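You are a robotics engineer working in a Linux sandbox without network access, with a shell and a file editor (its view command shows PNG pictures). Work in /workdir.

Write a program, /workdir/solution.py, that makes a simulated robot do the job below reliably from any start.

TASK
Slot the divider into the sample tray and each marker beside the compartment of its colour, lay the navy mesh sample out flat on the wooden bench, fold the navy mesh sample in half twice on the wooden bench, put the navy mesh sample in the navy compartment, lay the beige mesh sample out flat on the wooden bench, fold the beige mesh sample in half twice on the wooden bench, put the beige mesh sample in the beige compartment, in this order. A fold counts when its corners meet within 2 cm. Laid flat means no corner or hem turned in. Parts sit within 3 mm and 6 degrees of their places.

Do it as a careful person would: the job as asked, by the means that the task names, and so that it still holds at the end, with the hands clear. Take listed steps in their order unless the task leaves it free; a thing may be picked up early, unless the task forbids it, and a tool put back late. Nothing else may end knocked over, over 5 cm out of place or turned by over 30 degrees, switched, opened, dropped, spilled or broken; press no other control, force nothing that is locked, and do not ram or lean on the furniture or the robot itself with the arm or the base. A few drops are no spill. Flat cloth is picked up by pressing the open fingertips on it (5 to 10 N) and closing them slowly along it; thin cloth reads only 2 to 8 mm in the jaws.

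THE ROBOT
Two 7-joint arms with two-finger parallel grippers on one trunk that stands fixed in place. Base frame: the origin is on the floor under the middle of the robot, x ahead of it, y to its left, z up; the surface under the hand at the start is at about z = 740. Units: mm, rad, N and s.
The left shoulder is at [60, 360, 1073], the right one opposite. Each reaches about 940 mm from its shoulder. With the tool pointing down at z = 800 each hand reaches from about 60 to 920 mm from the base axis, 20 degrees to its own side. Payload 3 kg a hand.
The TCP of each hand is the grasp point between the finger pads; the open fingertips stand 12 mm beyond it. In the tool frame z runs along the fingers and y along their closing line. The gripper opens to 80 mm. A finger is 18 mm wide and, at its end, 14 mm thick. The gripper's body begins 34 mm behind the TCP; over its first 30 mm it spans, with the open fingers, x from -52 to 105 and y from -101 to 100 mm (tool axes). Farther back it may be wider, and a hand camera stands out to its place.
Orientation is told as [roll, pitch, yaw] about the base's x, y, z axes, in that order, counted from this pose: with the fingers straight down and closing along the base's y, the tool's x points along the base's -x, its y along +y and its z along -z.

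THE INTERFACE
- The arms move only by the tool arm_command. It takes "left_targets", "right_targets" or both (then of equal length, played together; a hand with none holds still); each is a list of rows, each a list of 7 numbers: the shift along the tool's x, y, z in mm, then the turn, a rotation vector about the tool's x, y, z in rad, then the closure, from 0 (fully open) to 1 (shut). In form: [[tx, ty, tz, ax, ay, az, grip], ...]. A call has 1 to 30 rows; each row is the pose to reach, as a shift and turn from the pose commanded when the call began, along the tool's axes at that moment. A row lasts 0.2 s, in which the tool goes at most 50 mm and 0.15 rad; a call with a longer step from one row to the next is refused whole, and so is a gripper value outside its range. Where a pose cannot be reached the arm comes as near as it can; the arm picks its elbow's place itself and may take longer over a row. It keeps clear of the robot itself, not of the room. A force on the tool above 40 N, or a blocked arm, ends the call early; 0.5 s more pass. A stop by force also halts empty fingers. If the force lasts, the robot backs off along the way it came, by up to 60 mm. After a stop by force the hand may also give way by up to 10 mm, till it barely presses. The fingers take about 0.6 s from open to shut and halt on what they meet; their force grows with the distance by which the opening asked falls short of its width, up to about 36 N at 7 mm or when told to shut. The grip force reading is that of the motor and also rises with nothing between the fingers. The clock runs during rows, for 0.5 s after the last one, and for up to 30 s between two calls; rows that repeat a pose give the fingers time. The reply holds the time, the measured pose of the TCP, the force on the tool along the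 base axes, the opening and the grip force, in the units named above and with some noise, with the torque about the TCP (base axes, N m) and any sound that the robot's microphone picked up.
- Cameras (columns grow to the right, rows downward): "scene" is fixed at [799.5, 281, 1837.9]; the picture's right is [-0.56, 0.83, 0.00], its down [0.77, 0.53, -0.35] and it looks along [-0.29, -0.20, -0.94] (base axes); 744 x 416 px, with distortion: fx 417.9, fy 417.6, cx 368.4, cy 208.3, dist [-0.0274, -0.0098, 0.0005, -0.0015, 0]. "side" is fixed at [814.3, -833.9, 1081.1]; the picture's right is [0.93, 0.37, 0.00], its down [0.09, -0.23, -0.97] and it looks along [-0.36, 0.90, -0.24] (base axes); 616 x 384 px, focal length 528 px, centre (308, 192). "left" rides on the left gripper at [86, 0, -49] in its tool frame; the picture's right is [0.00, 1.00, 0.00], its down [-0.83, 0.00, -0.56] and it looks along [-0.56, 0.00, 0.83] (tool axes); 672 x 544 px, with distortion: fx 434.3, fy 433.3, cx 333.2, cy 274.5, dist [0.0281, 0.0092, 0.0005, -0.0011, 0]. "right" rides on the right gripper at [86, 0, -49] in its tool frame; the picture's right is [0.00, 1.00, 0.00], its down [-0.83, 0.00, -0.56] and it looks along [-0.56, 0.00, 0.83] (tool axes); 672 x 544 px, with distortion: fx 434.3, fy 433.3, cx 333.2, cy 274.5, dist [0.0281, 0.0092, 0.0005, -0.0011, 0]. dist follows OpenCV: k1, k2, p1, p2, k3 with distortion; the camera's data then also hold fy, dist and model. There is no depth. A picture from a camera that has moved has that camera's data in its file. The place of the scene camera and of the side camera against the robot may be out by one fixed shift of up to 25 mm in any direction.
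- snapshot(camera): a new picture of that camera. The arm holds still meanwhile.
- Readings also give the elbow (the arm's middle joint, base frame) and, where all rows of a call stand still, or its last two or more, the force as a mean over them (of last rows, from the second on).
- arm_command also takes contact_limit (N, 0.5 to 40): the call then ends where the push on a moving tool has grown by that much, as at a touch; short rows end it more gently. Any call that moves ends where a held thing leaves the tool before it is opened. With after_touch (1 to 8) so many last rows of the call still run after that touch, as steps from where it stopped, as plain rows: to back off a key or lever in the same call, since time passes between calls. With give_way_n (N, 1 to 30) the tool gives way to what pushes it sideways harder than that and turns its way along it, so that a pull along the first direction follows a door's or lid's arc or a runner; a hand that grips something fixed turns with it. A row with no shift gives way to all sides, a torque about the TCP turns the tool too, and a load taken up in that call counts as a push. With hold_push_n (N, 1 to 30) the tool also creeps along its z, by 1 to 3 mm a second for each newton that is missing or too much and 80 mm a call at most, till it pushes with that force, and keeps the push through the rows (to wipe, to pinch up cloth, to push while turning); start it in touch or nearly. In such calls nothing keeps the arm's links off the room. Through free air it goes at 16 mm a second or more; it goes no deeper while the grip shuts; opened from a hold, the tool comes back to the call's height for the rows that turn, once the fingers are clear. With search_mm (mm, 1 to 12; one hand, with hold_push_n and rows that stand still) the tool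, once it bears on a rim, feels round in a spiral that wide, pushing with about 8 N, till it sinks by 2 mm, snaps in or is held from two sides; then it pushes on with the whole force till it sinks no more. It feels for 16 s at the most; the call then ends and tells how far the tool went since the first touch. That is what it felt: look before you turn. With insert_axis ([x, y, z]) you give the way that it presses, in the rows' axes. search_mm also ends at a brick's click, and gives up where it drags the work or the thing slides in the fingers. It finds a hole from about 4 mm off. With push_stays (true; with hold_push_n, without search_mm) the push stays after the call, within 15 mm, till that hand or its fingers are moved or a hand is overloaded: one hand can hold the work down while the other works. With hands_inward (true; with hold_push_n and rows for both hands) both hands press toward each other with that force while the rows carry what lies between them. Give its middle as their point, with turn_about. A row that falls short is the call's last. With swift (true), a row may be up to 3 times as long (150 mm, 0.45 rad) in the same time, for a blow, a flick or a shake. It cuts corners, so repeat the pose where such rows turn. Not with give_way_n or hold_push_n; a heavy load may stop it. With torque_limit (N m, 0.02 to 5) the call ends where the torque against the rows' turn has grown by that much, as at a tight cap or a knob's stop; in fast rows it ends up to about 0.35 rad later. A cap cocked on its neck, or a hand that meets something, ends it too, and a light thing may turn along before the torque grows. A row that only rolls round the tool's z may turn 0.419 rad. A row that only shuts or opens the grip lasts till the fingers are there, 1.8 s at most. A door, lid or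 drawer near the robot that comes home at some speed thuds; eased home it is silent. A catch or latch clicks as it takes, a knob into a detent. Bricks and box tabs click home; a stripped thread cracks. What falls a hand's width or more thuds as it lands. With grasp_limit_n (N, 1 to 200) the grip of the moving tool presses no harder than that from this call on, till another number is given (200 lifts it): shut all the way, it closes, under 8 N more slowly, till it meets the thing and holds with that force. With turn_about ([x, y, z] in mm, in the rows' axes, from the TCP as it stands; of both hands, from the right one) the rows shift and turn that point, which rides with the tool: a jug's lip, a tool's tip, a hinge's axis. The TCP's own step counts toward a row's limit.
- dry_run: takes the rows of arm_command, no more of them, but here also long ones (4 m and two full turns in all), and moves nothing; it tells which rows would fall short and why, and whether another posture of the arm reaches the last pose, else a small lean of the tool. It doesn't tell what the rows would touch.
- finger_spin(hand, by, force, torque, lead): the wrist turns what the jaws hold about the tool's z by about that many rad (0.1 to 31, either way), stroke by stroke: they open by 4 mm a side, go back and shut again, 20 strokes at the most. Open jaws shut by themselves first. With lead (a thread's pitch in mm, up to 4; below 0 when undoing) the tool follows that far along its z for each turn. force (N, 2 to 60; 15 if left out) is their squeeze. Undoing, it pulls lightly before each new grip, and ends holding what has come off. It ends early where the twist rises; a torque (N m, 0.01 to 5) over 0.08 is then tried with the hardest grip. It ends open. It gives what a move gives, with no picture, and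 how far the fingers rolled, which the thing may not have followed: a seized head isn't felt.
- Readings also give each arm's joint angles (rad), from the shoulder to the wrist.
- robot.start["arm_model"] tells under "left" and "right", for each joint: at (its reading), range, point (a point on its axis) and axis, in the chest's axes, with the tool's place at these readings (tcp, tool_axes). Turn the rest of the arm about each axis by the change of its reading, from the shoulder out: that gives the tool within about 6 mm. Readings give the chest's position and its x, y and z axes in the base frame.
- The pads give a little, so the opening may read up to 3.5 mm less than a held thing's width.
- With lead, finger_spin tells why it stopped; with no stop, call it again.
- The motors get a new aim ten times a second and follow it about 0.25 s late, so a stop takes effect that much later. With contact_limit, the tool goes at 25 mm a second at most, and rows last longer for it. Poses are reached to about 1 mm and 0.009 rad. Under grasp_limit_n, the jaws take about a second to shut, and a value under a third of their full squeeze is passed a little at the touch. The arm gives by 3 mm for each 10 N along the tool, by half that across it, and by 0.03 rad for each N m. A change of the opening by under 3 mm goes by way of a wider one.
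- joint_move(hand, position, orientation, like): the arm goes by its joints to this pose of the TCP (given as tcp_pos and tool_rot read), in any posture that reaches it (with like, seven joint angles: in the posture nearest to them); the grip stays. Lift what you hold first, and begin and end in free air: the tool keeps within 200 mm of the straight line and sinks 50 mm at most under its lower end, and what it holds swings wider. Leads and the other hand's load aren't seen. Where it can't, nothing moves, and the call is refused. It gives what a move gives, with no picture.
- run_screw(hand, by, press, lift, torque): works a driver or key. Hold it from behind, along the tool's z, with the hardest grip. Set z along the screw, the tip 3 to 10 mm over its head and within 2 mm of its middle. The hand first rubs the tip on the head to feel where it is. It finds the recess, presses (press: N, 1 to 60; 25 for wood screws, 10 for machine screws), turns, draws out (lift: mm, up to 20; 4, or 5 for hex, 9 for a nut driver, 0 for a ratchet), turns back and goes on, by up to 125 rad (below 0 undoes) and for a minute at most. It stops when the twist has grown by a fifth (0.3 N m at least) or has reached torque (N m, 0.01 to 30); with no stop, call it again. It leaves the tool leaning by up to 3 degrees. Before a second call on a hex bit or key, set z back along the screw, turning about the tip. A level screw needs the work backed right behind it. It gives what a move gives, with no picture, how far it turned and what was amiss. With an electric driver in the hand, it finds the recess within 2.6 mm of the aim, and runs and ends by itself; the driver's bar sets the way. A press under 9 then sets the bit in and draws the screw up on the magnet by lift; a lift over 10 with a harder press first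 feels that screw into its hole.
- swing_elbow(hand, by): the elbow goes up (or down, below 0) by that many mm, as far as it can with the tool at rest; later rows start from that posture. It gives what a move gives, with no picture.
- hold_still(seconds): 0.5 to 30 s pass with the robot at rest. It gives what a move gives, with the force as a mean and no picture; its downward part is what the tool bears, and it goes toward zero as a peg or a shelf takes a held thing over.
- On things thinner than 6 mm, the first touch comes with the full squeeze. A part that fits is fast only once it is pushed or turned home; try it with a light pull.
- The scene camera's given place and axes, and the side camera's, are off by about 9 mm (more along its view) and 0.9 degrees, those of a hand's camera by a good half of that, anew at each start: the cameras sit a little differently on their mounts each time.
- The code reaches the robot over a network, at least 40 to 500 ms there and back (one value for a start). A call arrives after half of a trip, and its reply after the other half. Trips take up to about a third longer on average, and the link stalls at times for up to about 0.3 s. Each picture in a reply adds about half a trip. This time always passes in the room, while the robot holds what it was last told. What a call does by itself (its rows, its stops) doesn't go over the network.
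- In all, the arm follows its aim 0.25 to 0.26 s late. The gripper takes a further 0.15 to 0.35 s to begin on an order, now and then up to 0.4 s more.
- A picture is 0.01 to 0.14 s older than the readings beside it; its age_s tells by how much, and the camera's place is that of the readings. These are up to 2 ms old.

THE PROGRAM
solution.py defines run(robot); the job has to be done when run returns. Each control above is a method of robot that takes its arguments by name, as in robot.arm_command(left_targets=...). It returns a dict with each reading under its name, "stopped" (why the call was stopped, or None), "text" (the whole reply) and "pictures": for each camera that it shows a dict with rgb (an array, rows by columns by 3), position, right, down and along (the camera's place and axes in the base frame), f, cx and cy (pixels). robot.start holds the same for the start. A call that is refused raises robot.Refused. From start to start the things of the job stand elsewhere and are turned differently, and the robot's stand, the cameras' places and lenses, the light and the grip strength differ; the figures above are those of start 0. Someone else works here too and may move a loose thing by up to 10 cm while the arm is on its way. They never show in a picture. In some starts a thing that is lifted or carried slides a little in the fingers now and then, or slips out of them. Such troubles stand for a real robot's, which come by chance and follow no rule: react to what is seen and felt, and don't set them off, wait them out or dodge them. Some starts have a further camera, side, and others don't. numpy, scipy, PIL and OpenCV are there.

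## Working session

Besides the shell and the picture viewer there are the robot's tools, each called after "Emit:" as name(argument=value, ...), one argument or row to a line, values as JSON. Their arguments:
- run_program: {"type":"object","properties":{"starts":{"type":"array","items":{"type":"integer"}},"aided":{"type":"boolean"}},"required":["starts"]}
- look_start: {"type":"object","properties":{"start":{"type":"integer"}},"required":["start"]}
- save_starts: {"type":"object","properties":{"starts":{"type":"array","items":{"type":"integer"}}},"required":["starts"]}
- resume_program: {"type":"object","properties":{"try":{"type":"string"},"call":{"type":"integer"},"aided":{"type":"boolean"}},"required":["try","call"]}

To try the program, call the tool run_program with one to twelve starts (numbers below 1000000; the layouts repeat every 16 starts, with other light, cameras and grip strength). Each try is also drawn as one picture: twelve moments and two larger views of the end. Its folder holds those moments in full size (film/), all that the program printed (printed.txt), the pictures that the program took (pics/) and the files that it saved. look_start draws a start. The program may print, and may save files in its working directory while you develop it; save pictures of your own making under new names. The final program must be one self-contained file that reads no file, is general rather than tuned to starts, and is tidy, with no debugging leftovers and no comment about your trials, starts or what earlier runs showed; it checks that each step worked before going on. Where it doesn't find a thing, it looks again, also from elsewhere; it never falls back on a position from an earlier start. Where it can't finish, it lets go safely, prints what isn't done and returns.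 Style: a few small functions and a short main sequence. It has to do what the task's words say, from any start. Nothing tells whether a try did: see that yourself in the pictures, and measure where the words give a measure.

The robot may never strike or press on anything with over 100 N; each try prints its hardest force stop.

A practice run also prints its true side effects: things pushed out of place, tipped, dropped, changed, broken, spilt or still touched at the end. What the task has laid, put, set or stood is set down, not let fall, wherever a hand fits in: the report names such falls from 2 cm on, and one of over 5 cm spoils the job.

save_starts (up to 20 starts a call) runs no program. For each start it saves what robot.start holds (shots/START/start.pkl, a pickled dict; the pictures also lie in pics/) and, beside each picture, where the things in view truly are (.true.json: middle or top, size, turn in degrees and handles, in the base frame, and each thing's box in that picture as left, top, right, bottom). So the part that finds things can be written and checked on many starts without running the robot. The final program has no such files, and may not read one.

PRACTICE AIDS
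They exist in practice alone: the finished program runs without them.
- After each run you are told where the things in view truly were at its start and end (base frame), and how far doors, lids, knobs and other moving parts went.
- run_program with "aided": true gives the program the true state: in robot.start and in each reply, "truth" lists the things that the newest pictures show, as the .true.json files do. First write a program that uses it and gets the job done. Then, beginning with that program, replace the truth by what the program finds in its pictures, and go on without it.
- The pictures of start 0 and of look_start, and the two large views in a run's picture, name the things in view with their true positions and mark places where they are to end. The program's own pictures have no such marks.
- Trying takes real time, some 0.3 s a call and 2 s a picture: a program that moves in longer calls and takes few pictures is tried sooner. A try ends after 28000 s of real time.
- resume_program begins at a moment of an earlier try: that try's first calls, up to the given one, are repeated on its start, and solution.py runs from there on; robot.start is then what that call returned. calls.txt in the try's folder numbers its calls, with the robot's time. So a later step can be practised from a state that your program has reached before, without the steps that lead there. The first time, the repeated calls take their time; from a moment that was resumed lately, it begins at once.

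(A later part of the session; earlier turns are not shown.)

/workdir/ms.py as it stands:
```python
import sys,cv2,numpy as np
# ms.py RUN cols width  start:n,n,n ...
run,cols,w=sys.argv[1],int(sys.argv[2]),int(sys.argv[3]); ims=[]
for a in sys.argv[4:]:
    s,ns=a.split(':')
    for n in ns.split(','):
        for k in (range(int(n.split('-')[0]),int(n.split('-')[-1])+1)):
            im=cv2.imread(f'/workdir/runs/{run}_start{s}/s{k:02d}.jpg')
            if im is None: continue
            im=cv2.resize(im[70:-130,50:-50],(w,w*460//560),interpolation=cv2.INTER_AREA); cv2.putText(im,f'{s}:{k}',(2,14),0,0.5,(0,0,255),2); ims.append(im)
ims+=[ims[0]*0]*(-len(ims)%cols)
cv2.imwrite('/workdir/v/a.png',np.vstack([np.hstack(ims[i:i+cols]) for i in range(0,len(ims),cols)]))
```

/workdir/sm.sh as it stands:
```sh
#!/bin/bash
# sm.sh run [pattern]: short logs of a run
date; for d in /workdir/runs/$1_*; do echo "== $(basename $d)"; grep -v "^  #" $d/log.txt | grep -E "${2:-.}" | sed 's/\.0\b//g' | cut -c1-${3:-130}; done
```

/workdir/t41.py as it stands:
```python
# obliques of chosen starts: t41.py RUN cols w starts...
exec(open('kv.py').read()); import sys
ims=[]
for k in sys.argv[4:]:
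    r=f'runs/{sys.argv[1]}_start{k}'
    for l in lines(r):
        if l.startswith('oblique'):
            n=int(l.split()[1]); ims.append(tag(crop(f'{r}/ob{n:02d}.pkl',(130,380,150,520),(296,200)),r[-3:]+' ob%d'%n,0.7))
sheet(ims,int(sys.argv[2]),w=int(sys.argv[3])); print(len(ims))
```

```bash
cd /workdir && ./sm.sh 052 "SHUTTLE|inspect 4" 170
```

```text
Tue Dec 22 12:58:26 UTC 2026
== 052_start403
== 052_start407
== 052_start410
inspect 4 s11 beyond [-1, 7] exp [3, 13] hump 10 z 16 14 turn 1
inspect 4 s14 beyond [1, 6] exp [6, 8] hump 6 z 14 15 turn 3
SHUTTLE C 2 6 [5.61, 2.82] [151.44, 189.72] [189.88, 157.44]
inspect 4 s16 beyond [-0, 4] exp [13, -6] hump 15 z 25 15 turn 6
SHUTTLE C 3 0 [14.06, -8.98] [154.88, 180.29] [188.87, 158.68]
inspect 4 s18 beyond [0, 4] exp [1, 3] hump 14 z 22 15 turn 5
SHUTTLE spring 4 0 [0.61, -0.86] [153.28, 181.83] [188.9, 158.55]
== 052_start411
inspect 4 s11 beyond [-2, 8] exp [-8, 8] hump 9 z 17 14 turn -3
inspect 4 s14 beyond [-1, 7] exp [9, -3] hump 3 z 15 14 turn 1
SHUTTLE D 2 6 [10.26, -10.12] [153, 196.72] [200.45, 155.62]
inspect 4 s16 beyond [3, 7] exp [11, 15] hump 3 z 15 13 turn 2
SHUTTLE D 3 0 [7.2, 8.12] [152.1, 191.99] [193.62, 155.73]
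inspect 4 s18 beyond [8, 4] exp [20, 1] hump 14 z 25 15 turn 9
SHUTTLE D 4 6 [12.23, -1.16] [154.89, 186.06] [193.28, 155.36]
inspect 4 s20 beyond [12, 10] exp [26, -27] hump 10 z 15 15 turn 9
SHUTTLE D 5 0 [20.39, -34.46] [157.43, 187.47] [194.56, 157.81]
== 052_start419
inspect 4 s06 beyond [-3, 9] exp [-5, 12] hump 3 z 14 12 turn 0
inspect 4 s09 beyond [-2, 27] exp [-2, 30] hump 4 z 13 14 turn 1
SHUTTLE B 2 6 [-0.19, 3.32] [153.8, 198.26] [195, 157]
inspect 4 s11 beyond [4, 13] exp [2, 10] hump 2 z 10 14 turn 2
SHUTTLE B 3 0 [-1.36, -2.58] [151.86, 197.37] [195.91, 155.23]
inspect 4 s13 beyond [12, 34] exp [16, 28] hump 11 z 20 15 turn 8
SHUTTLE B 4 6 [5.21, -5.93] [160.19, 199.08] [200.46, 156.35]
== 052_start423
inspect 4 s07 beyond [-0, 7] exp [-10, 11] hump 7 z 17 13 turn -4
inspect 4 s10 beyond [-1, 8] exp [2, 26] hump 30 z 33 15 turn 0
SHUTTLE C 2 6 [3.3, 18.16] [155.11, 184.42] [191.47, 159.62]
inspect 4 s12 beyond [7, 75] exp [24, 40] hump 43 z 18 15 turn 12
SHUTTLE spring 3 6 [23.93, -31.25] [158.63, 171.33] [188.82, 163.41]
inspect 4 s14 beyond [2, 8] exp [-6, 15] hump 39 z 48 15 turn 2
SHUTTLE drag 4 6 [-8.19, 6.39] [151.42, 181.05] [188.6, 161.71]
== 052_start426
inspect 4 s06 beyond [10, 6] exp [8, 6] hump 7 z 15 11 turn 2
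inspect 4 s09 beyond [6, 9] exp [7, 12] hump 11 z 18 15 turn 1
SHUTTLE D 2 6 [0.29, 2.7] [155.53, 188.46] [189.56, 153.9]
inspect 4 s11 beyond [5, 10] exp [3, 14] hump 14 z 26 15 turn -5
SHUTTLE D 3 0 [-1.85, 3.45] [155.47, 183.54] [187.84, 154.33]
inspect 4 s13 beyond [2, 12] exp [-0, 11] hump 11 z 15 15 turn -4
SHUTTLE D 4 6 [-2.77, -1.25] [154.22, 188.81] [190.1, 154.23]
inspect 4 s15 beyond [4, 5] exp [3, 2] hump 9 z 8 13 turn 0
SHUTTLE D 5 0 [-0.8, -3.02] [152.86, 185] [187, 154]
inspect 4 s17 beyond [-1, 10] exp [-3, 1] hump 11 z 13 15 turn -1
SHUTTLE D 6 6 [-2.64, -8.28] [154.05, 188.77] [190.21, 154.33]
== 052_start427
== 052_start435
inspect 4 s09 beyond [3, 11] exp [3, 14] hump 8 z 20 14 turn 1
inspect 4 s12 beyond [4, 16] exp [-10, 19] hump 3 z 13 12 turn -12
SHUTTLE C 2 6 [-12.97, 5.33] [148.6, 191.99] [188.62, 154.14]
inspect 4 s13 beyond [3, 11] exp [4, 23] hump 10 z 18 15 turn -11
inspect 4 s15 beyond [-0, 14] exp [-14, 20] hump 2 z 14 14 turn -7
SHUTTLE C 3 0 [-13.21, 7.71] [149.04, 192.34] [190.14, 154.78]
inspect 4 s17 beyond [-4, 27] exp [8, 7] hump 20 z 28 15 turn 7
SHUTTLE C 4 6 [13.76, -18.26] [154.21, 199.04] [195.79, 157.8]
inspect 4 s19 beyond [2, 23] exp [-3, 32] hump 3 z 13 12 turn 5
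SHUTTLE drag 5 6 [-6.31, 8.8] [151.68, 200.04] [198.1, 156.59]
inspect 4 s21 beyond [17, 11] exp [14, 7] hump 2 z 15 13 turn 5
SHUTTLE C 6 0 [-2.31, -5.03] [164.23, 197.77] [195.03, 162.46]
== 052_start439
inspect 4 s07 beyond [0, 7] exp [-2, 4] hump 6 z 13 12 turn 0
inspect 4 s10 beyond [2, 7] exp [6, 8] hump 2 z 14 15 turn 5
SHUTTLE D 2 6 [3.54, 0.91] [155.76, 191.93] [192.26, 158.61]
inspect 4 s12 beyond [-1, 6] exp [18, -7] hump 5 z 12 15 turn 12
SHUTTLE D 3 0 [21.66, -9.07] [152.53, 193.18] [191.97, 157.65]
inspect 4 s14 beyond [-2, 12] exp [12, 6] hump 3 z 12 15 turn 6
SHUTTLE D 4 6 [14.23, -5.18] [151.73, 194.81] [193.28, 158.01]
inspect 4 s16 beyond [-1, 5] exp [24, -9] hump 1 z 13 14 turn 16
SHUTTLE D 5 0 [27.15, -6.78] [157.31, 188.28] [191.94, 156.56]
== 052_start442
inspect 4 s07 beyond [3, 7] exp [-1, 7] hump 12 z 15 13 turn -2
inspect 4 s10 beyond [-1, 8] exp [3, 28] hump 11 z 17 15 turn -2
SHUTTLE A 2 6 [3.77, 19.95] [149.51, 186.05] [187, 154]
inspect 4 s12 beyond [-1, 5] exp [5, 29] hump 29 z 17 15 turn 3
SHUTTLE A 3 0 [4.38, 23.81] [155.7, 166.55] [177.02, 160.7]
== 052_start443
inspect 4 s07 beyond [0, 21] exp [-20, 12] hump 4 z 14 13 turn -6
inspect 4 s10 beyond [0, 34] exp [-5, 34] hump 2 z 12 13 turn 0
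SHUTTLE B 2 6 [-5.41, 0.33] [159.56, 200.71] [197.99, 158.87]
```

```bash
cd /workdir && python3 t41.py 052 5 380 411 426 439
```

```text
15
```

View /workdir/v/a.png

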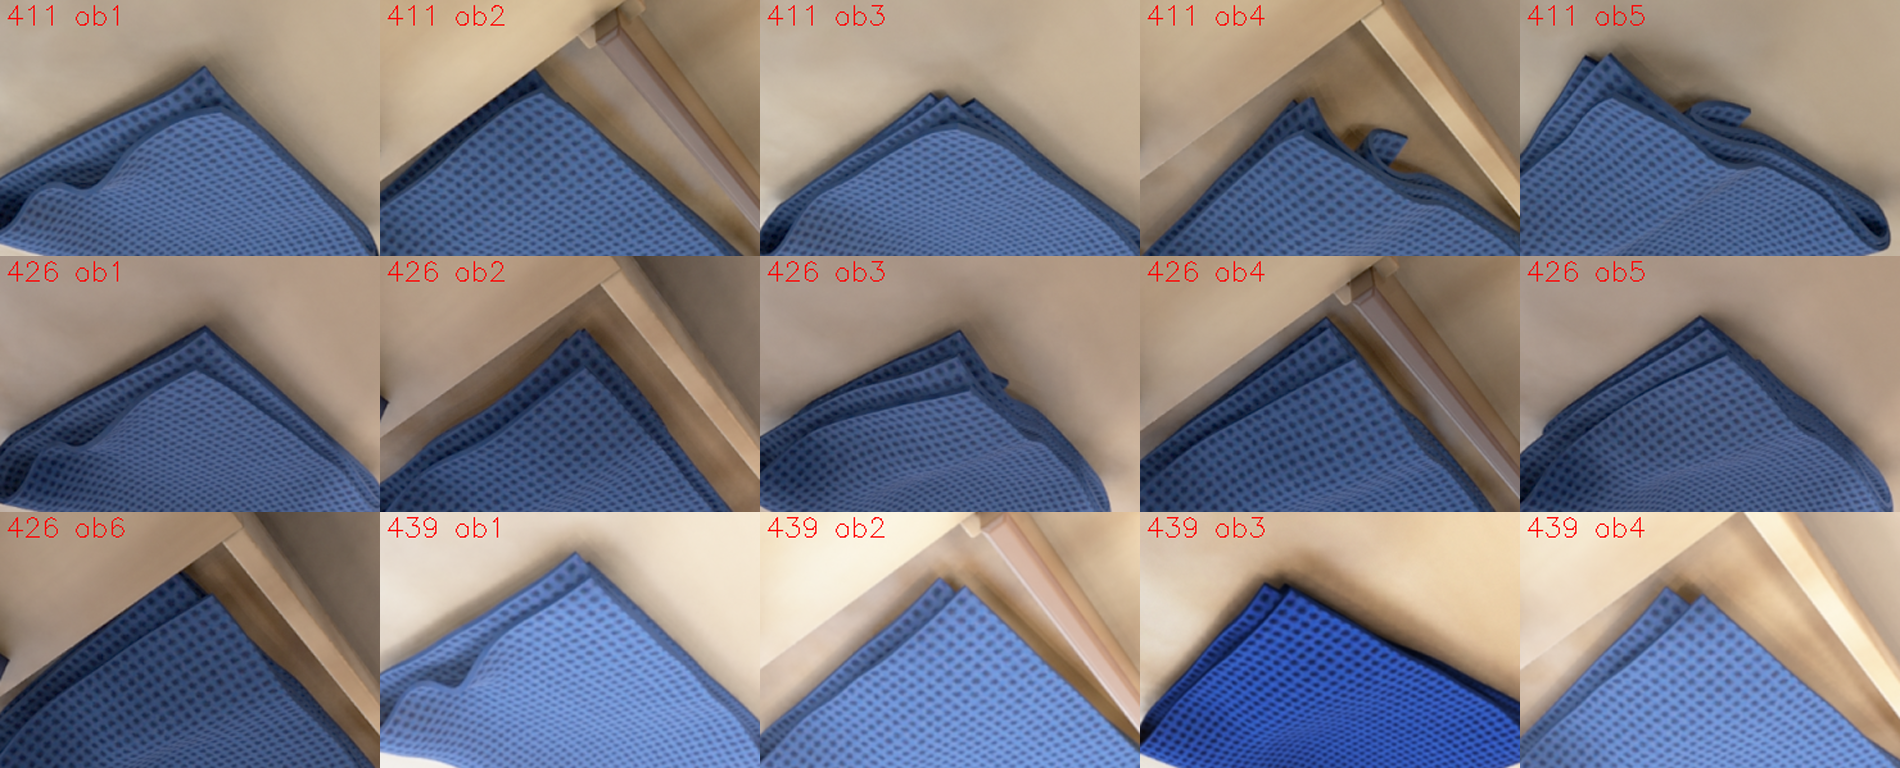

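```bash
cd /workdir && cat runs/052_start403/log.txt | sed -n '/RIGID/,$p' | cut -c1-170 | head -90; python3 ms.py 052 7 270 403:1-14
```

```text
RIGID 380.906
  #139 arm_c 1s t=281  r [647.4, -615.2, 918.6] f[-0.4, -0.4, -0.9] w1.6
  #140 joint 3s t=284  r [376.9, -271.2, 1159.6] f[1.1, 0.2, 0.0] w1.6
  #141 hold_ 1s t=285 
  #142 snap right
zone 262.672 -121.532 0.284
  #143 joint 3s t=289  r [399.6, -690.2, 1120.3] f[0.8, -0.3, -0.2] w1.6
  #144 joint 3s t=292  l [445.0, 183.2, 1154.2] f[0.5, -0.5, 0.5] w79.8
  #145 hold_ 1s t=293 
  #146 snap left
  #147 arm_c 2s t=295  l [416.0, 169.6, 1154.7] f[0.5, -0.1, 0.2] w79.8
  #148 snap left
  #149 arm_c 2s t=298  l [421.5, 265.3, 1153.2] f[-0.1, 0.2, 0.7] w79.8
  #150 snap left
see s01 navy 55218 True [389.0, 197.0] 273 258 128.4 [120, 64] 
lay wide 0 0
  #151 joint 3s t=301  l [382.7, 343.6, 1120.1] f[-0.5, 1.0, 0.3] w79.8
  #152 joint 2s t=303  l [472.6, 316.5, 960.2] f[0.1, 0.2, 0.2] w79.8
  #153 joint 3s t=307  r [396.5, 16.3, 959.8] f[-0.3, 0.0, 0.6] w1.6
  #154 arm_c 1s t=309  l [435.3, 281.4, 871.7] f[0.5, 0.8, -0.3] w79.8 r [379.2, 55.5, 870.2] f[-0.8, 0.0, 0.6] w79.9
  #155 snap left
  #156 snap right
still right [1.35, 0.2]
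  #157 arm_c 3s t=312  l [436.1, 278.2, 785.1] f[-0.5, -0.5, 0.5] w55.8 r [377.8, 58.4, 787.5] f[-1.0, -0.6, 0.5] w50.2
  #158 arm_c 6s t=314  l [435.2, 279.1, 759.4] f[-0.4, 0.4, 3.8] w55.9 r [378.5, 55.3, 758.4] f[-0.5, -0.2, -0.1] w50.2
  #159 arm_c 6s t=316  l [434.9, 279.2, 759.0] f[0.6, 0.2, 5.1] w56.1 r [378.1, 55.6, 756.4] f[0.4, -1.3, 6.5] w50.2
  #160 arm_c 15s t=320  l [435.4, 278.9, 759.3] f[-0.3, 1.0, 5.9] w5.0 r [364.2, 67.8, 756.7] f[1.7, -1.1, 5.2] w3.8
pinched [5.0, 3.8] [[435.0, 279.0, 759.0], [364.0, 68.0, 757.0]] 6 0
  #161 arm_c 21s t=324  l [330.5, 19.0, 1130.2] f[0.3, -0.2, 0.2] w4.7 r [330.6, -203.8, 1127.8] f[0.1, -0.7, 0.0] w3.8
  #162 arm_c 22s t=329 stopped in row 19 (left hand): the force on the tool changed by as much as was asked; the commanded pose now lies on the row's line, as far along a
taut True 222.784 355.301
  #163 arm_c 26s t=333  l [587.1, 75.9, 773.1] f[0.0, -1.2, 0.0] w4.8 r [590.4, -270.3, 772.6] f[-0.2, 2.0, 0.3] w3.9
  #164 arm_c 9s t=335  l [587.1, 77.2, 772.0] f[-0.2, -0.8, 0.0] w50.0 r [590.9, -270.8, 771.1] f[0.0, -0.2, 0.3] w50.4
  #165 arm_c 8s t=338  l [590.0, 78.4, 941.5] f[0.4, -0.3, 0.4] w79.9 r [590.0, -270.6, 942.3] f[-0.3, -0.4, 0.1] w80.0
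  #166 joint 3s t=341  r [399.6, -690.4, 1119.7] f[-1.1, 0.1, 0.1] w80.0
  #167 joint 2s t=343  l [475.0, -122.5, 1155.0] f[0.1, 0.0, 0.1] w79.9
  #168 hold_ 1s t=345 
  #169 snap left
  #170 arm_c 2s t=347  l [445.7, -136.2, 1154.0] f[0.4, -0.1, 0.2] w79.9
  #171 snap left
  #172 arm_c 2s t=350  l [451.8, -39.5, 1155.0] f[0.3, -0.1, 0.1] w79.9
  #173 snap left
see s02 navy 65749 True [515.0, -56.0] 480 237 87.6 [120, 52, 57] 
lay thread 0 24
  #174 joint 3s t=354  l [382.0, 343.9, 1119.9] f[-0.5, 0.0, 0.6] w79.9
  #175 joint 3s t=356  l [463.8, 31.5, 959.5] f[0.9, 0.1, 0.6] w79.9
  #176 joint 3s t=360  r [649.8, -262.2, 959.8] f[0.5, 0.0, 1.0] w80.0
  #177 arm_c 2s t=362  l [458.9, -4.3, 871.5] f[0.7, -1.0, -0.4] w79.9 r [598.2, -219.9, 872.9] f[0.1, -0.1, 0.6] w80.0
  #178 snap left
  #179 snap right
  #180 arm_c 3s t=366  l [460.0, -4.4, 784.6] f[0.6, 0.4, 0.0] w49.9 r [598.7, -220.9, 785.4] f[-0.2, 0.1, 0.6] w49.7
  #181 arm_c 7s t=368 stopped in row 6 (right hand): the force on the tool changed by as much as was asked; the commanded pose now lies on the row's line, as far along as
  #182 arm_c 5s t=370  l [460.0, -4.8, 759.3] f[0.2, 0.6, 3.1] w49.9 r [597.7, -221.5, 759.9] f[0.3, 0.7, 3.5] w49.7
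  #183 arm_c 15s t=374  l [471.3, -19.5, 759.9] f[-0.6, 0.6, 3.2] w0.0 r [587.1, -206.1, 759.8] f[0.5, -2.5, 4.5] w6.8
pinched [0.0, 6.8] [[471.0, -20.0, 760.0], [587.0, -206.0, 760.0]] 4 1
  #184 arm_c 7s t=376  l [471.3, -19.5, 759.9] f[-0.3, 0.9, 2.8] w0.0 r [587.1, -205.7, 759.9] f[-0.9, -0.3, 3.5] w6.8
  #185 arm_c 13s t=379  l [471.4, -19.8, 759.8] f[-0.6, 0.1, 2.6] w49.4 r [597.1, -221.1, 760.1] f[-1.5, 0.6, 2.5] w49.4
  #186 arm_c 3s t=380  l [471.3, -19.8, 759.8] f[-0.4, 0.9, 2.9] w49.4 r [597.1, -221.1, 760.1] f[0.5, 0.7, 2.6] w49.4
  #187 arm_c 5s t=383  l [470.4, -19.0, 927.2] f[0.9, 0.5, -1.0] w79.6 r [597.7, -221.6, 927.9] f[0.2, -0.4, 0.3] w79.8
  #188 joint 2s t=385  r [399.3, -690.1, 1120.2] f[0.6, -0.1, 0.0] w79.8
  #189 joint 3s t=388  l [553.3, -60.5, 1154.6] f[0.3, -0.4, 0.5] w79.6
  #190 hold_ 1s t=390 
  #191 snap left
  #192 arm_c 2s t=392  l [523.3, -75.5, 1154.3] f[-0.6, -0.3, 0.7] w79.6
  #193 snap left
  #194 arm_c 2s t=394  l [528.3, 23.4, 1155.0] f[-0.2, -0.3, -1.6] w79.6
  #195 snap left
see s03 navy 65017 True [517.0, -59.0] 480 238 88.4 [120, 50, 57] 
lay thread 0 8
  #196 joint 4s t=399  l [381.9, 343.4, 1120.5] f[-0.8, 1.0, -0.4] w79.6
  #197 joint 3s t=402  l [488.4, 11.1, 959.9] f[0.3, 1.0, -0.2] w79.6
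  #198 joint 3s t=405  r [655.8, -271.1, 960.1] f[1.0, -0.9, 0.4] w79.8
  #199 arm_c 2s t=407  l [480.3, -23.3, 872.5] f[0.1, 0.4, -0.2] w79.6 r [605.8, -231.4, 871.0] f[0.1, 0.6, 0.5] w79.8
  #200 snap left
  #201 snap right
  #202 arm_c 3s t=411  l [483.8, -24.0, 784.7] f[0.0, -0.3, 0.7] w57.9 r [608.4, -232.5, 784.7] f[-1.1, 0.0, -0.6] w57.5
  #203 arm_c 5s t=413  l [481.6, -23.8, 759.6] f[-0.1, 0.3, 3.6] w57.8 r [607.7, -232.1, 760.1] f[-0.4, -0.6, 1.9] w57.5
  #204 arm_c 5s t=415  l [481.2, -23.6, 758.9] f[0.9, 0.5, 5.9] w58.1 r [607.7, -232.3, 759.3] f[0.2, 0.1, 5.8] w57.5
  #205 arm_c 31s t=423  l [489.3, -34.7, 759.0] f[0.3, -1.2, 6.8] w8.7 r [601.1, -220.5, 759.2] f[-1.8, 2.4, 4.8] w11.8
pinched [8.7, 11.8] [[489.0, -35.0, 759.0], [601.0, -220.0, 759.0]] 6 0
  #206 arm_c 20s t=427  l [331.8, 13.0, 1127.9] f[-0.2, -2.7, -1.4] w8.4 r [331.5, -202.6, 1127.3] f[0.2, 3.2, -0.7] w11.4
  #207 arm_c 5s t=429 stopped in row 2 (left hand): the force on the tool changed by as much as was asked; the commanded pose now lies on the row's line, as far along as 
taut True 216.843 217.301
  #208 arm_c 20s t=434  l [588.5, 10.0, 770.3] f[0.4, -0.5, 1.3] w8.3 r [590.8, -200.3, 771.3] f[-0.3, 0.2, 0.8] w11.1
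  #209 arm_c 8s t=436  l [588.3, 9.7, 770.6] f[-0.7, -0.8, 0.3] w50.0 r [590.6, -200.3, 771.5] f[-0.7, -0.7, -0.3] w49.9
  #210 arm_c 8s t=438  l [589.1, 9.9, 940.4] f[-0.3, 0.8, -0.5] w80.1 r [589.6, -201.3, 942.2] f[-0.5, 0.2, -0.4] w80.0
  #211 joint 3s t=441  r [401.1, -689.9, 1119.5] f[-0.9, -0.9, -1.1] w80.0
  #212 joint 2s t=443  l [475.4, -121.3, 1154.2] f[0.3, -0.4, -0.1] w80.1
  #213 hold_ 1s t=445 
  #214 snap left[ WARN:0@0.046] global loadsave.cpp:275 findDecoder imread_('/workdir/runs/052_start403/s14.jpg'): can't open/read file: check file path/integrity
```

View /workdir/v/a.png

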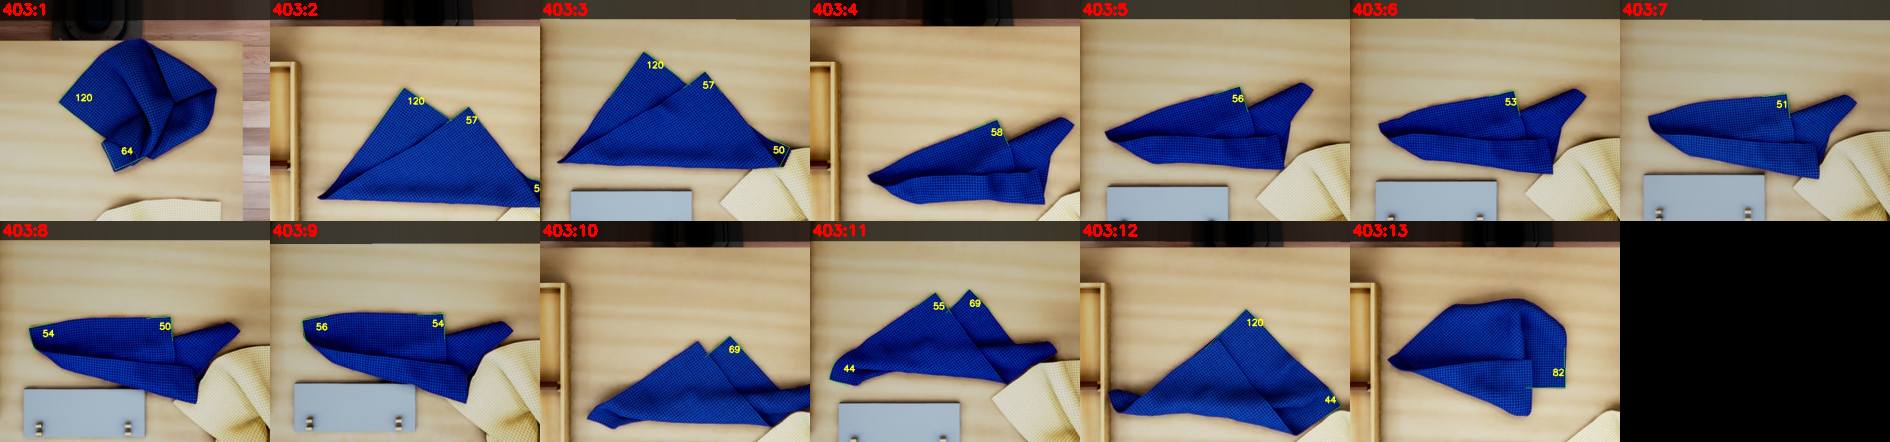

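```bash
cd /workdir && cat runs/052_start403/log.txt | sed -n '/see s04/,$p' | grep -B3 -E "^pinched" | cut -c1-190 | head -50; grep -E "^(see|lay|taut|drag)" runs/052_start403/log.txt; cat lib/60_cloth.py
```

```text
  #226 arm_c 5s t=469  l [494.1, -17.3, 761.8] f[1.0, 1.2, 1.8] w49.9 r [586.4, -223.1, 760.7] f[-0.2, 0.6, 0.9] w55.9
  #227 arm_c 6s t=471  l [494.2, -17.4, 760.7] f[-1.6, 0.8, 5.0] w49.4 r [585.9, -222.5, 759.0] f[-0.3, -0.7, 5.5] w55.6
  #228 arm_c 16s t=475  l [511.1, -11.6, 761.0] f[-0.5, -3.3, 6.6] w0.0 r [586.2, -220.6, 759.2] f[-0.5, 2.8, 5.9] w6.0
pinched [0.0, 6.0] [[511.0, -12.0, 761.0], [586.0, -221.0, 759.0]] 6 0
--
  #248 arm_c 6s t=516  l [511.8, -7.2, 761.3] f[-0.2, 0.2, 2.5] w49.6 r [585.3, -232.5, 760.6] f[0.2, 0.2, 0.5] w56.3
  #249 arm_c 6s t=518  l [511.4, -7.1, 760.6] f[-0.3, -0.3, 7.3] w49.6 r [584.7, -232.4, 759.1] f[0.2, 1.0, 4.6] w56.3
  #250 arm_c 14s t=522  l [529.3, -2.1, 761.1] f[-0.2, -3.5, 5.0] w0.0 r [584.6, -231.5, 759.3] f[0.0, 1.6, 6.3] w6.7
pinched [0.0, 6.7] [[529.0, -2.0, 761.0], [585.0, -232.0, 759.0]] 6 0
--
  #270 arm_c 5s t=560  l [531.6, 0.2, 761.1] f[-0.5, 0.1, 2.7] w49.7 r [584.3, -229.7, 760.6] f[0.8, 0.3, 0.8] w55.5
  #271 arm_c 6s t=562  l [531.8, -0.1, 760.2] f[-1.1, 1.0, 6.7] w49.7 r [584.2, -229.6, 759.0] f[0.0, -0.8, 5.2] w55.5
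  #272 arm_c 17s t=566  l [549.5, 2.9, 760.6] f[-2.9, -3.0, 6.3] w0.0 r [584.5, -228.6, 759.0] f[0.2, 3.1, 6.5] w3.5
pinched [0.0, 3.5] [[550.0, 3.0, 761.0], [584.0, -229.0, 759.0]] 6 0
--
  #292 arm_c 7s t=611  l [549.6, 6.8, 761.2] f[0.8, -0.6, 2.1] w49.4 r [584.3, -228.7, 760.5] f[-0.9, -0.2, 1.1] w55.6
  #293 arm_c 5s t=612  l [549.5, 6.8, 760.4] f[0.0, -0.4, 5.4] w49.3 r [584.0, -228.6, 759.1] f[-0.4, -1.8, 5.9] w55.4
  #294 arm_c 17s t=616  l [567.9, 8.4, 760.6] f[-1.5, -2.0, 4.9] w0.0 r [584.6, -227.1, 759.3] f[0.1, 2.6, 5.7] w3.4
pinched [0.0, 3.4] [[568.0, 8.0, 761.0], [585.0, -227.0, 759.0]] 6 0
--
  #314 arm_c 5s t=663 stopped in row 6 (left hand): the force on the tool changed by as much as was asked; the commanded pose now lies on the row's line, as far along as the tool got l [567.
  #315 arm_c 5s t=665  l [567.4, 13.1, 760.5] f[-0.4, 1.7, 6.0] w49.6 r [567.5, -233.8, 757.2] f[1.6, 0.4, 5.9] w49.6
  #316 arm_c 15s t=669  l [586.3, 14.0, 760.7] f[-2.0, -0.2, 6.0] w0.0 r [562.8, -216.5, 757.0] f[-0.4, -2.0, 6.2] w7.8
pinched [0.0, 7.8] [[586.0, 14.0, 761.0], [563.0, -216.0, 757.0]] 6 0
--
  #336 arm_c 5s t=709  l [610.7, 89.8, 758.6] f[-0.7, 1.0, 3.2] w56.1 r [565.6, -227.9, 757.6] f[0.0, -0.4, 0.8] w49.7
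  #337 arm_c 6s t=711  l [610.9, 89.7, 758.3] f[-1.8, 1.7, 5.6] w56.1 r [565.3, -227.6, 756.9] f[1.1, -1.7, 6.1] w49.4
  #338 arm_c 18s t=714  l [611.5, 90.0, 758.6] f[-0.3, 0.1, 5.4] w8.5 r [561.7, -209.1, 757.5] f[0.9, -2.0, 6.2] w7.6
pinched [8.5, 7.6] [[612.0, 90.0, 759.0], [562.0, -209.0, 758.0]] 6 0
--
  #359 arm_c 8s t=764 stopped in row 6 (right hand): the force on the tool changed by as much as was asked; the commanded pose now lies on the row's line, as far along as the tool go l [482.
  #360 arm_c 6s t=766  l [482.9, 1.3, 756.2] f[-1.7, 1.7, 9.4] w49.4 r [589.2, -219.6, 764.0] f[0.6, 0.8, 5.6] w56.2
  #361 arm_c 18s t=769  l [497.0, 11.5, 756.9] f[-1.2, -5.3, 7.9] w4.5 r [588.3, -217.9, 764.2] f[-1.7, 3.1, 5.7] w1.5
pinched [4.5, 1.5] [[497.0, 12.0, 757.0], [588.0, -218.0, 764.0]] 6 0
--
  #381 arm_c 7s t=810 stopped in row 6 (right hand): the force on the tool changed by as much as was asked; the commanded pose now lies on the row's line, as far along as the tool go l [550.
  #382 arm_c 6s t=811  l [551.4, 48.7, 760.6] f[-2.5, 0.6, 5.5] w55.8 r [593.8, -184.6, 762.2] f[-0.9, -1.6, 5.2] w55.7
  #383 arm_c 22s t=816  l [552.0, 48.1, 760.8] f[1.4, 0.1, 6.6] w4.3 r [593.8, -184.7, 763.1] f[-0.1, 1.3, 6.5] w11.8
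pinched [4.3, 11.8] [[552.0, 48.0, 761.0], [594.0, -185.0, 763.0]] 6 0
--
  #402 arm_c 3s t=858  r [427.0, -69.1, 759.0] f[0.7, -0.4, -0.2] w50.0
  #403 arm_c 5s t=860  r [426.9, -68.6, 756.6] f[-1.8, -0.7, 7.1] w50.0
  #404 arm_c 12s t=864  r [440.3, -82.1, 756.4] f[-0.8, 0.0, 6.9] w4.6
pinched [4.6] [[440.0, -82.0, 756.0]] 6 1
--
  #424 arm_c 5s t=908  l [524.2, 29.8, 760.2] f[0.0, 0.5, 0.5] w50.2 r [485.6, -263.7, 758.4] f[-0.4, 0.1, 0.6] w55.5
  #425 arm_c 6s t=910  l [524.3, 29.6, 755.4] f[-1.5, 1.5, 7.0] w50.2 r [485.5, -263.8, 756.9] f[0.7, -1.0, 7.2] w55.2
  #426 arm_c 12s t=913  l [506.0, 28.5, 755.7] f[0.5, -1.2, 7.4] w4.8 r [485.2, -263.6, 757.0] f[0.5, -0.6, 5.5] w5.2
pinched [4.8, 5.2] [[506.0, 28.0, 756.0], [485.0, -264.0, 757.0]] 6 0
see s01 navy 55218 True [389.0, 197.0] 273 258 128.4 [120, 64] 
lay wide 0 0
taut True 222.784 355.301
see s02 navy 65749 True [515.0, -56.0] 480 237 87.6 [120, 52, 57] 
lay thread 0 24
see s03 navy 65017 True [517.0, -59.0] 480 238 88.4 [120, 50, 57] 
lay thread 0 8
taut True 216.843 217.301
see s04 navy 47611 True [544.0, -68.0] 426 181 90.0 [58] 
lay wide 0 0
see s05 navy 48205 True [571.0, -63.0] 437 178 94.3 [56] 
lay wide 0 4
see s06 navy 47463 True [588.0, -55.0] 431 175 92.6 [53] 
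lay wide 0 0
see s07 navy 48275 True [604.0, -53.0] 431 175 89.6 [51] 
lay wide 0 0
see s08 navy 48167 True [615.0, -53.0] 435 174 85.0 [54, 50] 
lay wide 0 0
see s09 navy 48942 True [621.0, -49.0] 435 178 83.2 [56, 54] 
lay wide 0 0
taut True 303.217 389.9
see s10 navy 50119 True [545.0, -59.0] 489 187 90.9 [69] 
lay wide 0 0
see s11 navy 50317 True [548.0, -61.0] 472 194 90.9 [69, 55, 44] 
lay wide 0 0
taut True 236.523 250.306
see s12 navy 59662 True [584.0, -103.0] 408 279 120.8 [120, 44] 
lay drag 0 0
drag right False [424.78, -69.33, 743.45] [469.67, -266.53, 768.0]
see s13 navy 58288 True [467.0, -116.0] 362 231 68.2 [82] 
lay wide 0 0
taut True 292.84 410.901
# ---------------------------------------------------------------- seeing the samples

LONG, SHORT = 378.0, 291.0      # a sample's hems
PITCH = 5.6                     # from thread to thread of its weave


def grown(mask, by):
    """A mask widened by so many pixels, or narrowed if that is below 0."""
    disc = cv2.getStructuringElement(cv2.MORPH_ELLIPSE, (2 * abs(by) + 1,) * 2)
    return (cv2.dilate if by > 0 else cv2.erode)(mask.astype(np.uint8), disc) > 0


def largest(mask):
    labels, _ = ndimage.label(mask)
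    return mask & (labels == np.bincount(labels[mask], minlength=1).argmax())


def unit(direction):
    return heading(bearing(direction))


class Corner(NamedTuple):
    point: np.ndarray
    legs: np.ndarray        # along its two edges; the second is a quarter turn to the left of the first
    clear: float            # how far from the corner the cloth is smooth and its edges straight
    run: int                # its place along the outline, which runs anticlockwise
    smooth: np.ndarray      # for each leg, whether a pinch along it would find smooth cloth


class Sample:
    """A mesh sample as one picture shows it, redrawn from straight above at a pixel for each millimetre."""

    def __init__(self, views, colour, centre, reach=330, z=BENCH + 3):
        self.views, view = views, views[0]
        self.origin, steps = vec(centre[0] - reach, centre[1] - reach, z), np.arange(2 * reach)
        pixels = view.pixels(self.origin + lattice(steps, steps, [0])).reshape(2 * reach, -1, 2).astype(np.float32)
        self.seen = view.shows(pixels)
        rgb = blur(view.rgb, 0.4 * view.inner[0, 0] / np.linalg.norm(view.place - at(centre, z)))
        rgb = np.clip(cv2.remap(rgb, pixels, None, cv2.INTER_CUBIC, borderMode=cv2.BORDER_REPLICATE), 0, 255)
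        self.tone = np.log((rgb + 12) / (280 - rgb))
        self.weave, self.twist, bare = self.find_weave()
        blueness = blur(np.log((rgb[..., 2] + 12) / (rgb[..., 0] + 12)), 2)
        blue = blueness - np.median(blueness[bare] if bare.any() else blueness) > 0.56
        self.mask = self.find_mask(grown(blue, -2) if colour == "navy" else ~grown(blue, 6), bare | (blue != (colour == "navy")))
        self.area = self.mask.sum()
        if self.area:
            ring = max(cv2.findContours(self.mask.astype(np.uint8), cv2.RETR_EXTERNAL, cv2.CHAIN_APPROX_NONE)[0], key=len)[:, 0]
            run = np.r_[0, np.cumsum(np.linalg.norm(np.diff(ring, axis=0), axis=1))]
            self.outline = self.origin + np.stack([np.interp(np.arange(run[-1]), run, k) for k in (ring[:, 1], ring[:, 0], 0 * run)], 1)
            self.middle = self.origin + [*ndimage.center_of_mass(self.mask), 0]
            self.cut = self.value(ndimage.binary_erosion(self.seen, iterations=12), self.outline) < 0.5
            self.whole = not self.cut.any()
        self.corners = self.find_corners() if self.area > 2000 else []

    def value(self, image, points):
        return sample(image.astype(np.float32), (points - self.origin)[..., 1::-1])

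    def box(self):
        """The least rectangle round the outline: its middle, its axes and its sides, the longer first."""
        middle, sides, degrees = cv2.minAreaRect(self.outline[:, :2].astype(np.float32))
        angle = wrap(np.radians(degrees) + (sides[0] < sides[1]) * np.pi / 2, np.pi, np.pi / 2)
        return at(middle, BENCH), heading(angle), heading(angle - np.pi / 2), max(sides), min(sides)

    def is_flat(self):
        """Whether it shows four corners, its hems at full length between them, its full area and no hump."""
        corners = np.array([corner.point for corner in self.corners])
        if len(corners) != 4:
            return False
        hems = np.sort(np.linalg.norm(corners - np.roll(corners, 1, 0), axis=1))
        humps = grown(self.height > np.median(self.height[self.mask]) + 11, -5)
        return np.abs(hems - [SHORT, SHORT, LONG, LONG]).max() < 16 and self.area > 0.97 * LONG * SHORT and not humps.any()

    def is_folded(self):
        """Whether it is a rectangle of half its area or less."""
        *_, length, width = self.box()
        return 0.8 * length * width < self.area < 0.6 * LONG * SHORT

    def twist_at(self, points):
        """The direction of the weave at these points, up to a quarter turn."""
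        return np.arctan2(*(self.value(part(4 * self.twist), points) for part in (np.sin, np.cos))) / 4

    def squared(self, point, legs):
        """The legs of a corner, turned to run with the weave there."""
        turns = self.twist_at(point + lattice(*[np.arange(25, 70, 5)] * 2) @ legs) - bearing(legs[0])
        return legs @ yawed(np.median(wrap(turns, np.pi / 2))).T

    def outer_corner(self, point, legs):
        """The corner near a point that all layers together make, or None."""
        rim = (self.outline[~self.cut] - point) @ legs.T
        rim = rim[(abs(rim) < 45).all(1)]
        return at(point + np.percentile(rim, 8, axis=0) @ legs, self.origin[2]) if len(rim) > 40 else None

    def sides(self, point, legs):
        """How far the outline reaches from a corner, along each of its legs."""
        rim = (self.outline - point) @ legs.T
        return vec(*(rim[abs(rim[:, 1 - k] - 35) < 20, k].max(initial=0) for k in (0, 1)))

    def lifted(self, points, inward=0):
        """The true places of points of the drawing, going by the heights there or a step inward."""
        eye, z = self.views[0].camera()[0], self.value(self.height, points + inward)[..., None]
        return eye + (points - eye) * (z - eye[2]) / (self.origin[2] - eye[2])

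    def top_corner(self, point, legs):
        """The top layer's corner near a point: the innermost place where two breaks in the weave meet squarely, or None."""
        steps, view = np.arange(-35, 90, 0.5), self.views[0]
        points, grey = at(point, self.origin[2]) + lattice(steps, steps).reshape(len(steps), -1, 2) @ legs, view.tone.mean(2)

        def pattern(shift):
            image = sample(grey, view.pixels(points + shift))
            return image - blur(image, 5)

        here, insets, score = pattern(0), lattice(*[np.arange(-25, 50)] * 2), 1
        for order in (1, -1):
            sigmas, shifts = (6, 2)[::order], lattice(np.arange(4, 7, 0.25), np.arange(-2, 3) * 0.4) @ legs[::order]
            breaks = np.min([cv2.GaussianBlur((here - pattern(shift)) ** 2, (0, 0), sigmas[0], None, sigmas[1]) for shift in shifts], 0)
            breaks = np.sqrt(breaks / np.median(blur(here ** 2, 6)[-110:, -110:]))
            breaks = np.clip(breaks - np.median(breaks[-110:, -110:]), 0, 0.55)
            lines = np.arange(4, 37, 4)[:, None] * lattice(np.linspace(-0.3, 0.3, 7), [1])[:, None, ::order]
            score = np.minimum(score, sample(breaks, 2 * (insets[:, None, None] + lines + 35)[..., ::-1]).mean(2).max(1))
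        found = insets[score > 0.44]
        if not len(found):
            return None
        inset = found[found.sum(1) > found.sum(1).max() - 3].mean(0) - 2.5
        return self.lifted(at(point, self.origin[2]) + inset @ legs, 7 * legs.sum(0))

    def is_hem(self, start, length):
        """Whether a stretch of the outline runs with the weave and lies low, as a hem does and a fold does not."""
        runs = start + np.arange(20, length - 20, 5)
        ahead, behind = (self.outline[(runs + step) % len(self.outline)] for step in (10, -10))
        inside, angles = (ahead + behind) / 2 + np.cross(UP, ahead - behind) * 0.7, np.arctan2(*(ahead - behind).T[1::-1])
        along = abs(wrap(self.twist_at(inside) - angles, np.pi / 2)) < 0.2
        return along.mean() > 0.75 and np.percentile(self.value(self.height, inside), 35) < BENCH + 13

    def long_hems(self):
        """Pairs of corners with a long hem between them; seen from that hem, the left one comes first."""
        pairs = [(a, b, (b.run - a.run) % len(self.outline)) for a, b in zip(self.corners, self.corners[1:] + self.corners[:1])]
        return [(a, b) for a, b, length in pairs if -55 < length - LONG < 45 and a.smooth[0] and b.smooth[1] and self.is_hem(a.run, length)]

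    def smooth(self, points, directions, reach):
        """Which of these lines, given by their middles, run over one layer of smooth cloth."""
        lines = points[:, None] + directions[:, None] * np.linspace(-reach, reach, 13)[:, None]
        twist = np.hypot(*(self.value(part(4 * self.twist), lines).mean(1) for part in (np.cos, np.sin)))
        return (self.value(self.weave * self.mask, lines).min(1) > 2) & (twist > 0.8)

    def threads(self, inset):
        """Long threads that show from end to end: their worth, a smooth place up to inset from each end, and the way inward."""
        field = np.dstack([np.cos(4 * self.twist), np.sin(4 * self.twist), self.weave * self.mask])

        def follow(points, angles):
            cos, sin, weave = np.moveaxis(self.value(field, points), -1, 0)
            return wrap(np.arctan2(sin, cos) / 4, np.pi / 2, angles), weave > 1.6

        seeds = grid(self.middle, 270, 6)
        places = [np.tile(seeds[follow(seeds, 0)[1]], (4, 1))]
        angles, showing = [np.repeat(np.arange(4) * np.pi / 2, len(places[0]) // 4)], []
        for step in range(96 if len(places[0]) else 0):
            angle, woven = follow(places[-1], angles[-1])
            angles.append(angle)
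            places.append(places[-1] + 4 * heading(angle))
            showing.append(woven & (abs(angle - angles[max(1, step - 3)]) < 0.15))
        places, angles, threads = np.array(places), np.array(angles[1:]), []
        steps = np.cumprod(showing, 0).sum(0)
        for k in np.flatnonzero(steps > 76):
            spare = np.clip((steps[k] - 65) // 2, 8, inset // 4)
            ends, turned = places[[spare, steps[k] - spare], k], angles[[spare, steps[k] - spare], k]
            inward = heading(turned + [0, np.pi])
            beside = np.array([ends + inward * ahead + np.cross(inward, UP) * aside for ahead in (0, 24) for aside in (-11, 11)])
            there, woven = follow(beside, turned)
            if woven.all() and abs(there - turned).max() < 0.11:
                threads.append((4 * steps[k] - 150 * np.ptp(angles[:steps[k], k]), self.lifted(ends), inward))
        return threads

    @cached_property
    def depth(self):
        """How far each pixel lies inside the outline."""
        return ndimage.distance_transform_edt(self.mask)

    def sweep_heights(self, levels):
        """How badly the second and the third picture agree with the first at each pixel, were the cloth at each of these heights."""
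        eye, costs = self.views[0].camera()[0], []
        for z in levels:
            scale = (z - eye[2]) / (self.origin[2] - eye[2])
            plane = np.c_[[0, scale, 0], [scale, 0, 0], eye + (self.origin - eye) * scale]
            first, *others = (cv2.warpPerspective(view.detail, view.camera()[1] @ (plane - np.outer(view.camera()[0], UP)), self.mask.shape,
                                                  flags=cv2.WARP_INVERSE_MAP | cv2.INTER_CUBIC) for view in self.views)
            costs.append([blur((other - first) ** 2, 2) for other in others])
        return np.swapaxes(costs, 0, 1)

    @cached_property
    def height(self):
        """The z of the cloth at each pixel: roughly by the nearer picture, which cannot mistake a thread for the next, then by both."""
        levels = np.arange(BENCH - 8, BENCH + 76, 2)
        near, costs = self.sweep_heights(levels)
        costs += near
        rough = levels[np.argmin([blur(cost, 2) + 0.02 * z for z, cost in zip(levels.tolist(), costs + 3 * near)], 0)]
        best = np.argmin([cost + 9 * (abs(rough - z) > 8).astype(np.float32) for z, cost in zip(levels, costs)], 0).clip(1, len(levels) - 2)
        below, here, above = (np.take_along_axis(costs, best[None] + k, 0)[0] for k in (-1, 0, 1))
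        height = levels[best] + np.clip((below - above) / (below - 2 * here + above + 1e-6), -2, 2)
        return np.where(self.mask, cv2.medianBlur(height.astype(np.float32), 5), BENCH)

    def find_weave(self):
        """How clearly threads cross at each pixel, their direction up to a quarter turn, and where all is smooth."""
        grey = self.tone.mean(2)
        grey -= blur(grey, 2.5)
        x, y = np.indices(grey.shape, np.float32) * np.float32(2 * np.pi / PITCH)
        angles, waves = np.arange(12, dtype=np.float32) * np.float32(np.pi / 12), []
        for angle in angles:
            phase = x * np.cos(angle) + y * np.sin(angle)
            waves.append(np.hypot(blur(grey * np.cos(phase), 4), blur(grey * np.sin(phase), 4)))
        waves = np.array(waves)
        crossed, floor = np.minimum(waves[:6], waves[6:]), np.sort(waves, 0)[3]
        noise = np.percentile(floor[self.seen], 30)
        twist = np.angle(np.tensordot(np.exp(4j * angles[:6]), crossed ** 2, 1)) / 4
        return blur(crossed.max(0), 2) / (blur(floor, 3) + 1.3 * noise) * self.seen, twist, self.seen & (waves.max(0) < 5 * noise)

    def find_mask(self, coloured, other):
        """The largest woven patch of the right colour, out to the sharpest edge round it."""
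        woven = grown(grown(coloured & (self.weave > 3), -4), 4)
        patch = largest(ndimage.binary_fill_holes(grown(woven, 14)))
        inside = grown(patch, -14) & coloured
        outside = ~grown(patch, 10) | (other & ~grown(inside, 4)) | ~self.seen
        smooth = blur(self.tone, 1.6)
        slope = np.hypot(*(np.linalg.norm(np.gradient(smooth, axis=k), axis=2) for k in (0, 1)))
        cost = (np.sqrt(slope / slope.max()) * 60000).astype(np.uint16)
        return largest(flood(cost, grown(inside, -4), outside))

    def find_corners(self):
        """The square corners of the outline whose edges run with the weave."""
        ring, corners = self.outline, []
        ahead, behind = np.roll(ring, -25, 0) - ring, np.roll(ring, 25, 0) - ring
        bend = np.linalg.norm(ahead + behind, axis=1) * self.value(self.mask, ring + (ahead + behind) / 4)
        for i in np.flatnonzero((bend > 22) & ~self.cut & (bend == ndimage.maximum_filter1d(bend, 50, mode="wrap"))):
            sides = [ring[(i + way * np.arange(6, 120)) % len(ring)] for way in (1, -1)]
            legs = np.array([unit(side[25:40].mean(0) - side[:15].mean(0)) for side in sides])
            normals = np.cross(UP, legs)[:, :2]
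            if abs(legs[0] @ legs[1]) > 0.3:
                continue
            point = at(np.linalg.solve(normals, [normal @ side[:30, :2].mean(0) for normal, side in zip(normals, sides)]), ring[0, 2])
            legs = np.array([heading(bearing(legs.sum(0)) + turn) for turn in (-np.pi / 4, np.pi / 4)])
            twist = self.twist[tuple((point + legs.sum(0) * 20 - self.origin)[:2].astype(int).clip(0, len(self.twist) - 1))]
            straight = [np.argmax(np.r_[abs(np.cross(leg, side - point)[:, 2]) > 3 + np.arange(114) / 8, True]) + 6
                        for leg, side in zip(legs, sides)]
            steps = lattice(*[np.arange(14, 120, 4)] * 2)
            rough = self.value(self.weave, point + steps @ legs) < 2
            clear = min(*straight, steps[rough].sum(1).min(initial=120))
            if abs(wrap(twist - bearing(legs[0]), np.pi / 2)) < 0.2 and clear > 40:
                smooth = self.smooth(point + [[40, 22], [22, 40]] @ legs, legs, 24)
                corners.append(Corner(self.lifted(point, 10 * legs.sum(0)) if self.views[1:] else point, legs, clear, i, smooth))
        return corners


def flood(cost, inside, outside):
    """Where the flood from inside arrives first, when both floods rise through the costs."""
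    for level in np.percentile(cost[~inside & ~outside], np.linspace(4, 100, 25)) if inside.any() else ():
        low = (cost <= level)
        for _ in range(6):
            inside = inside | (grown(inside, 1) & low & ~outside)
            outside = outside | (grown(outside, 1) & low & ~inside)
    return inside
```

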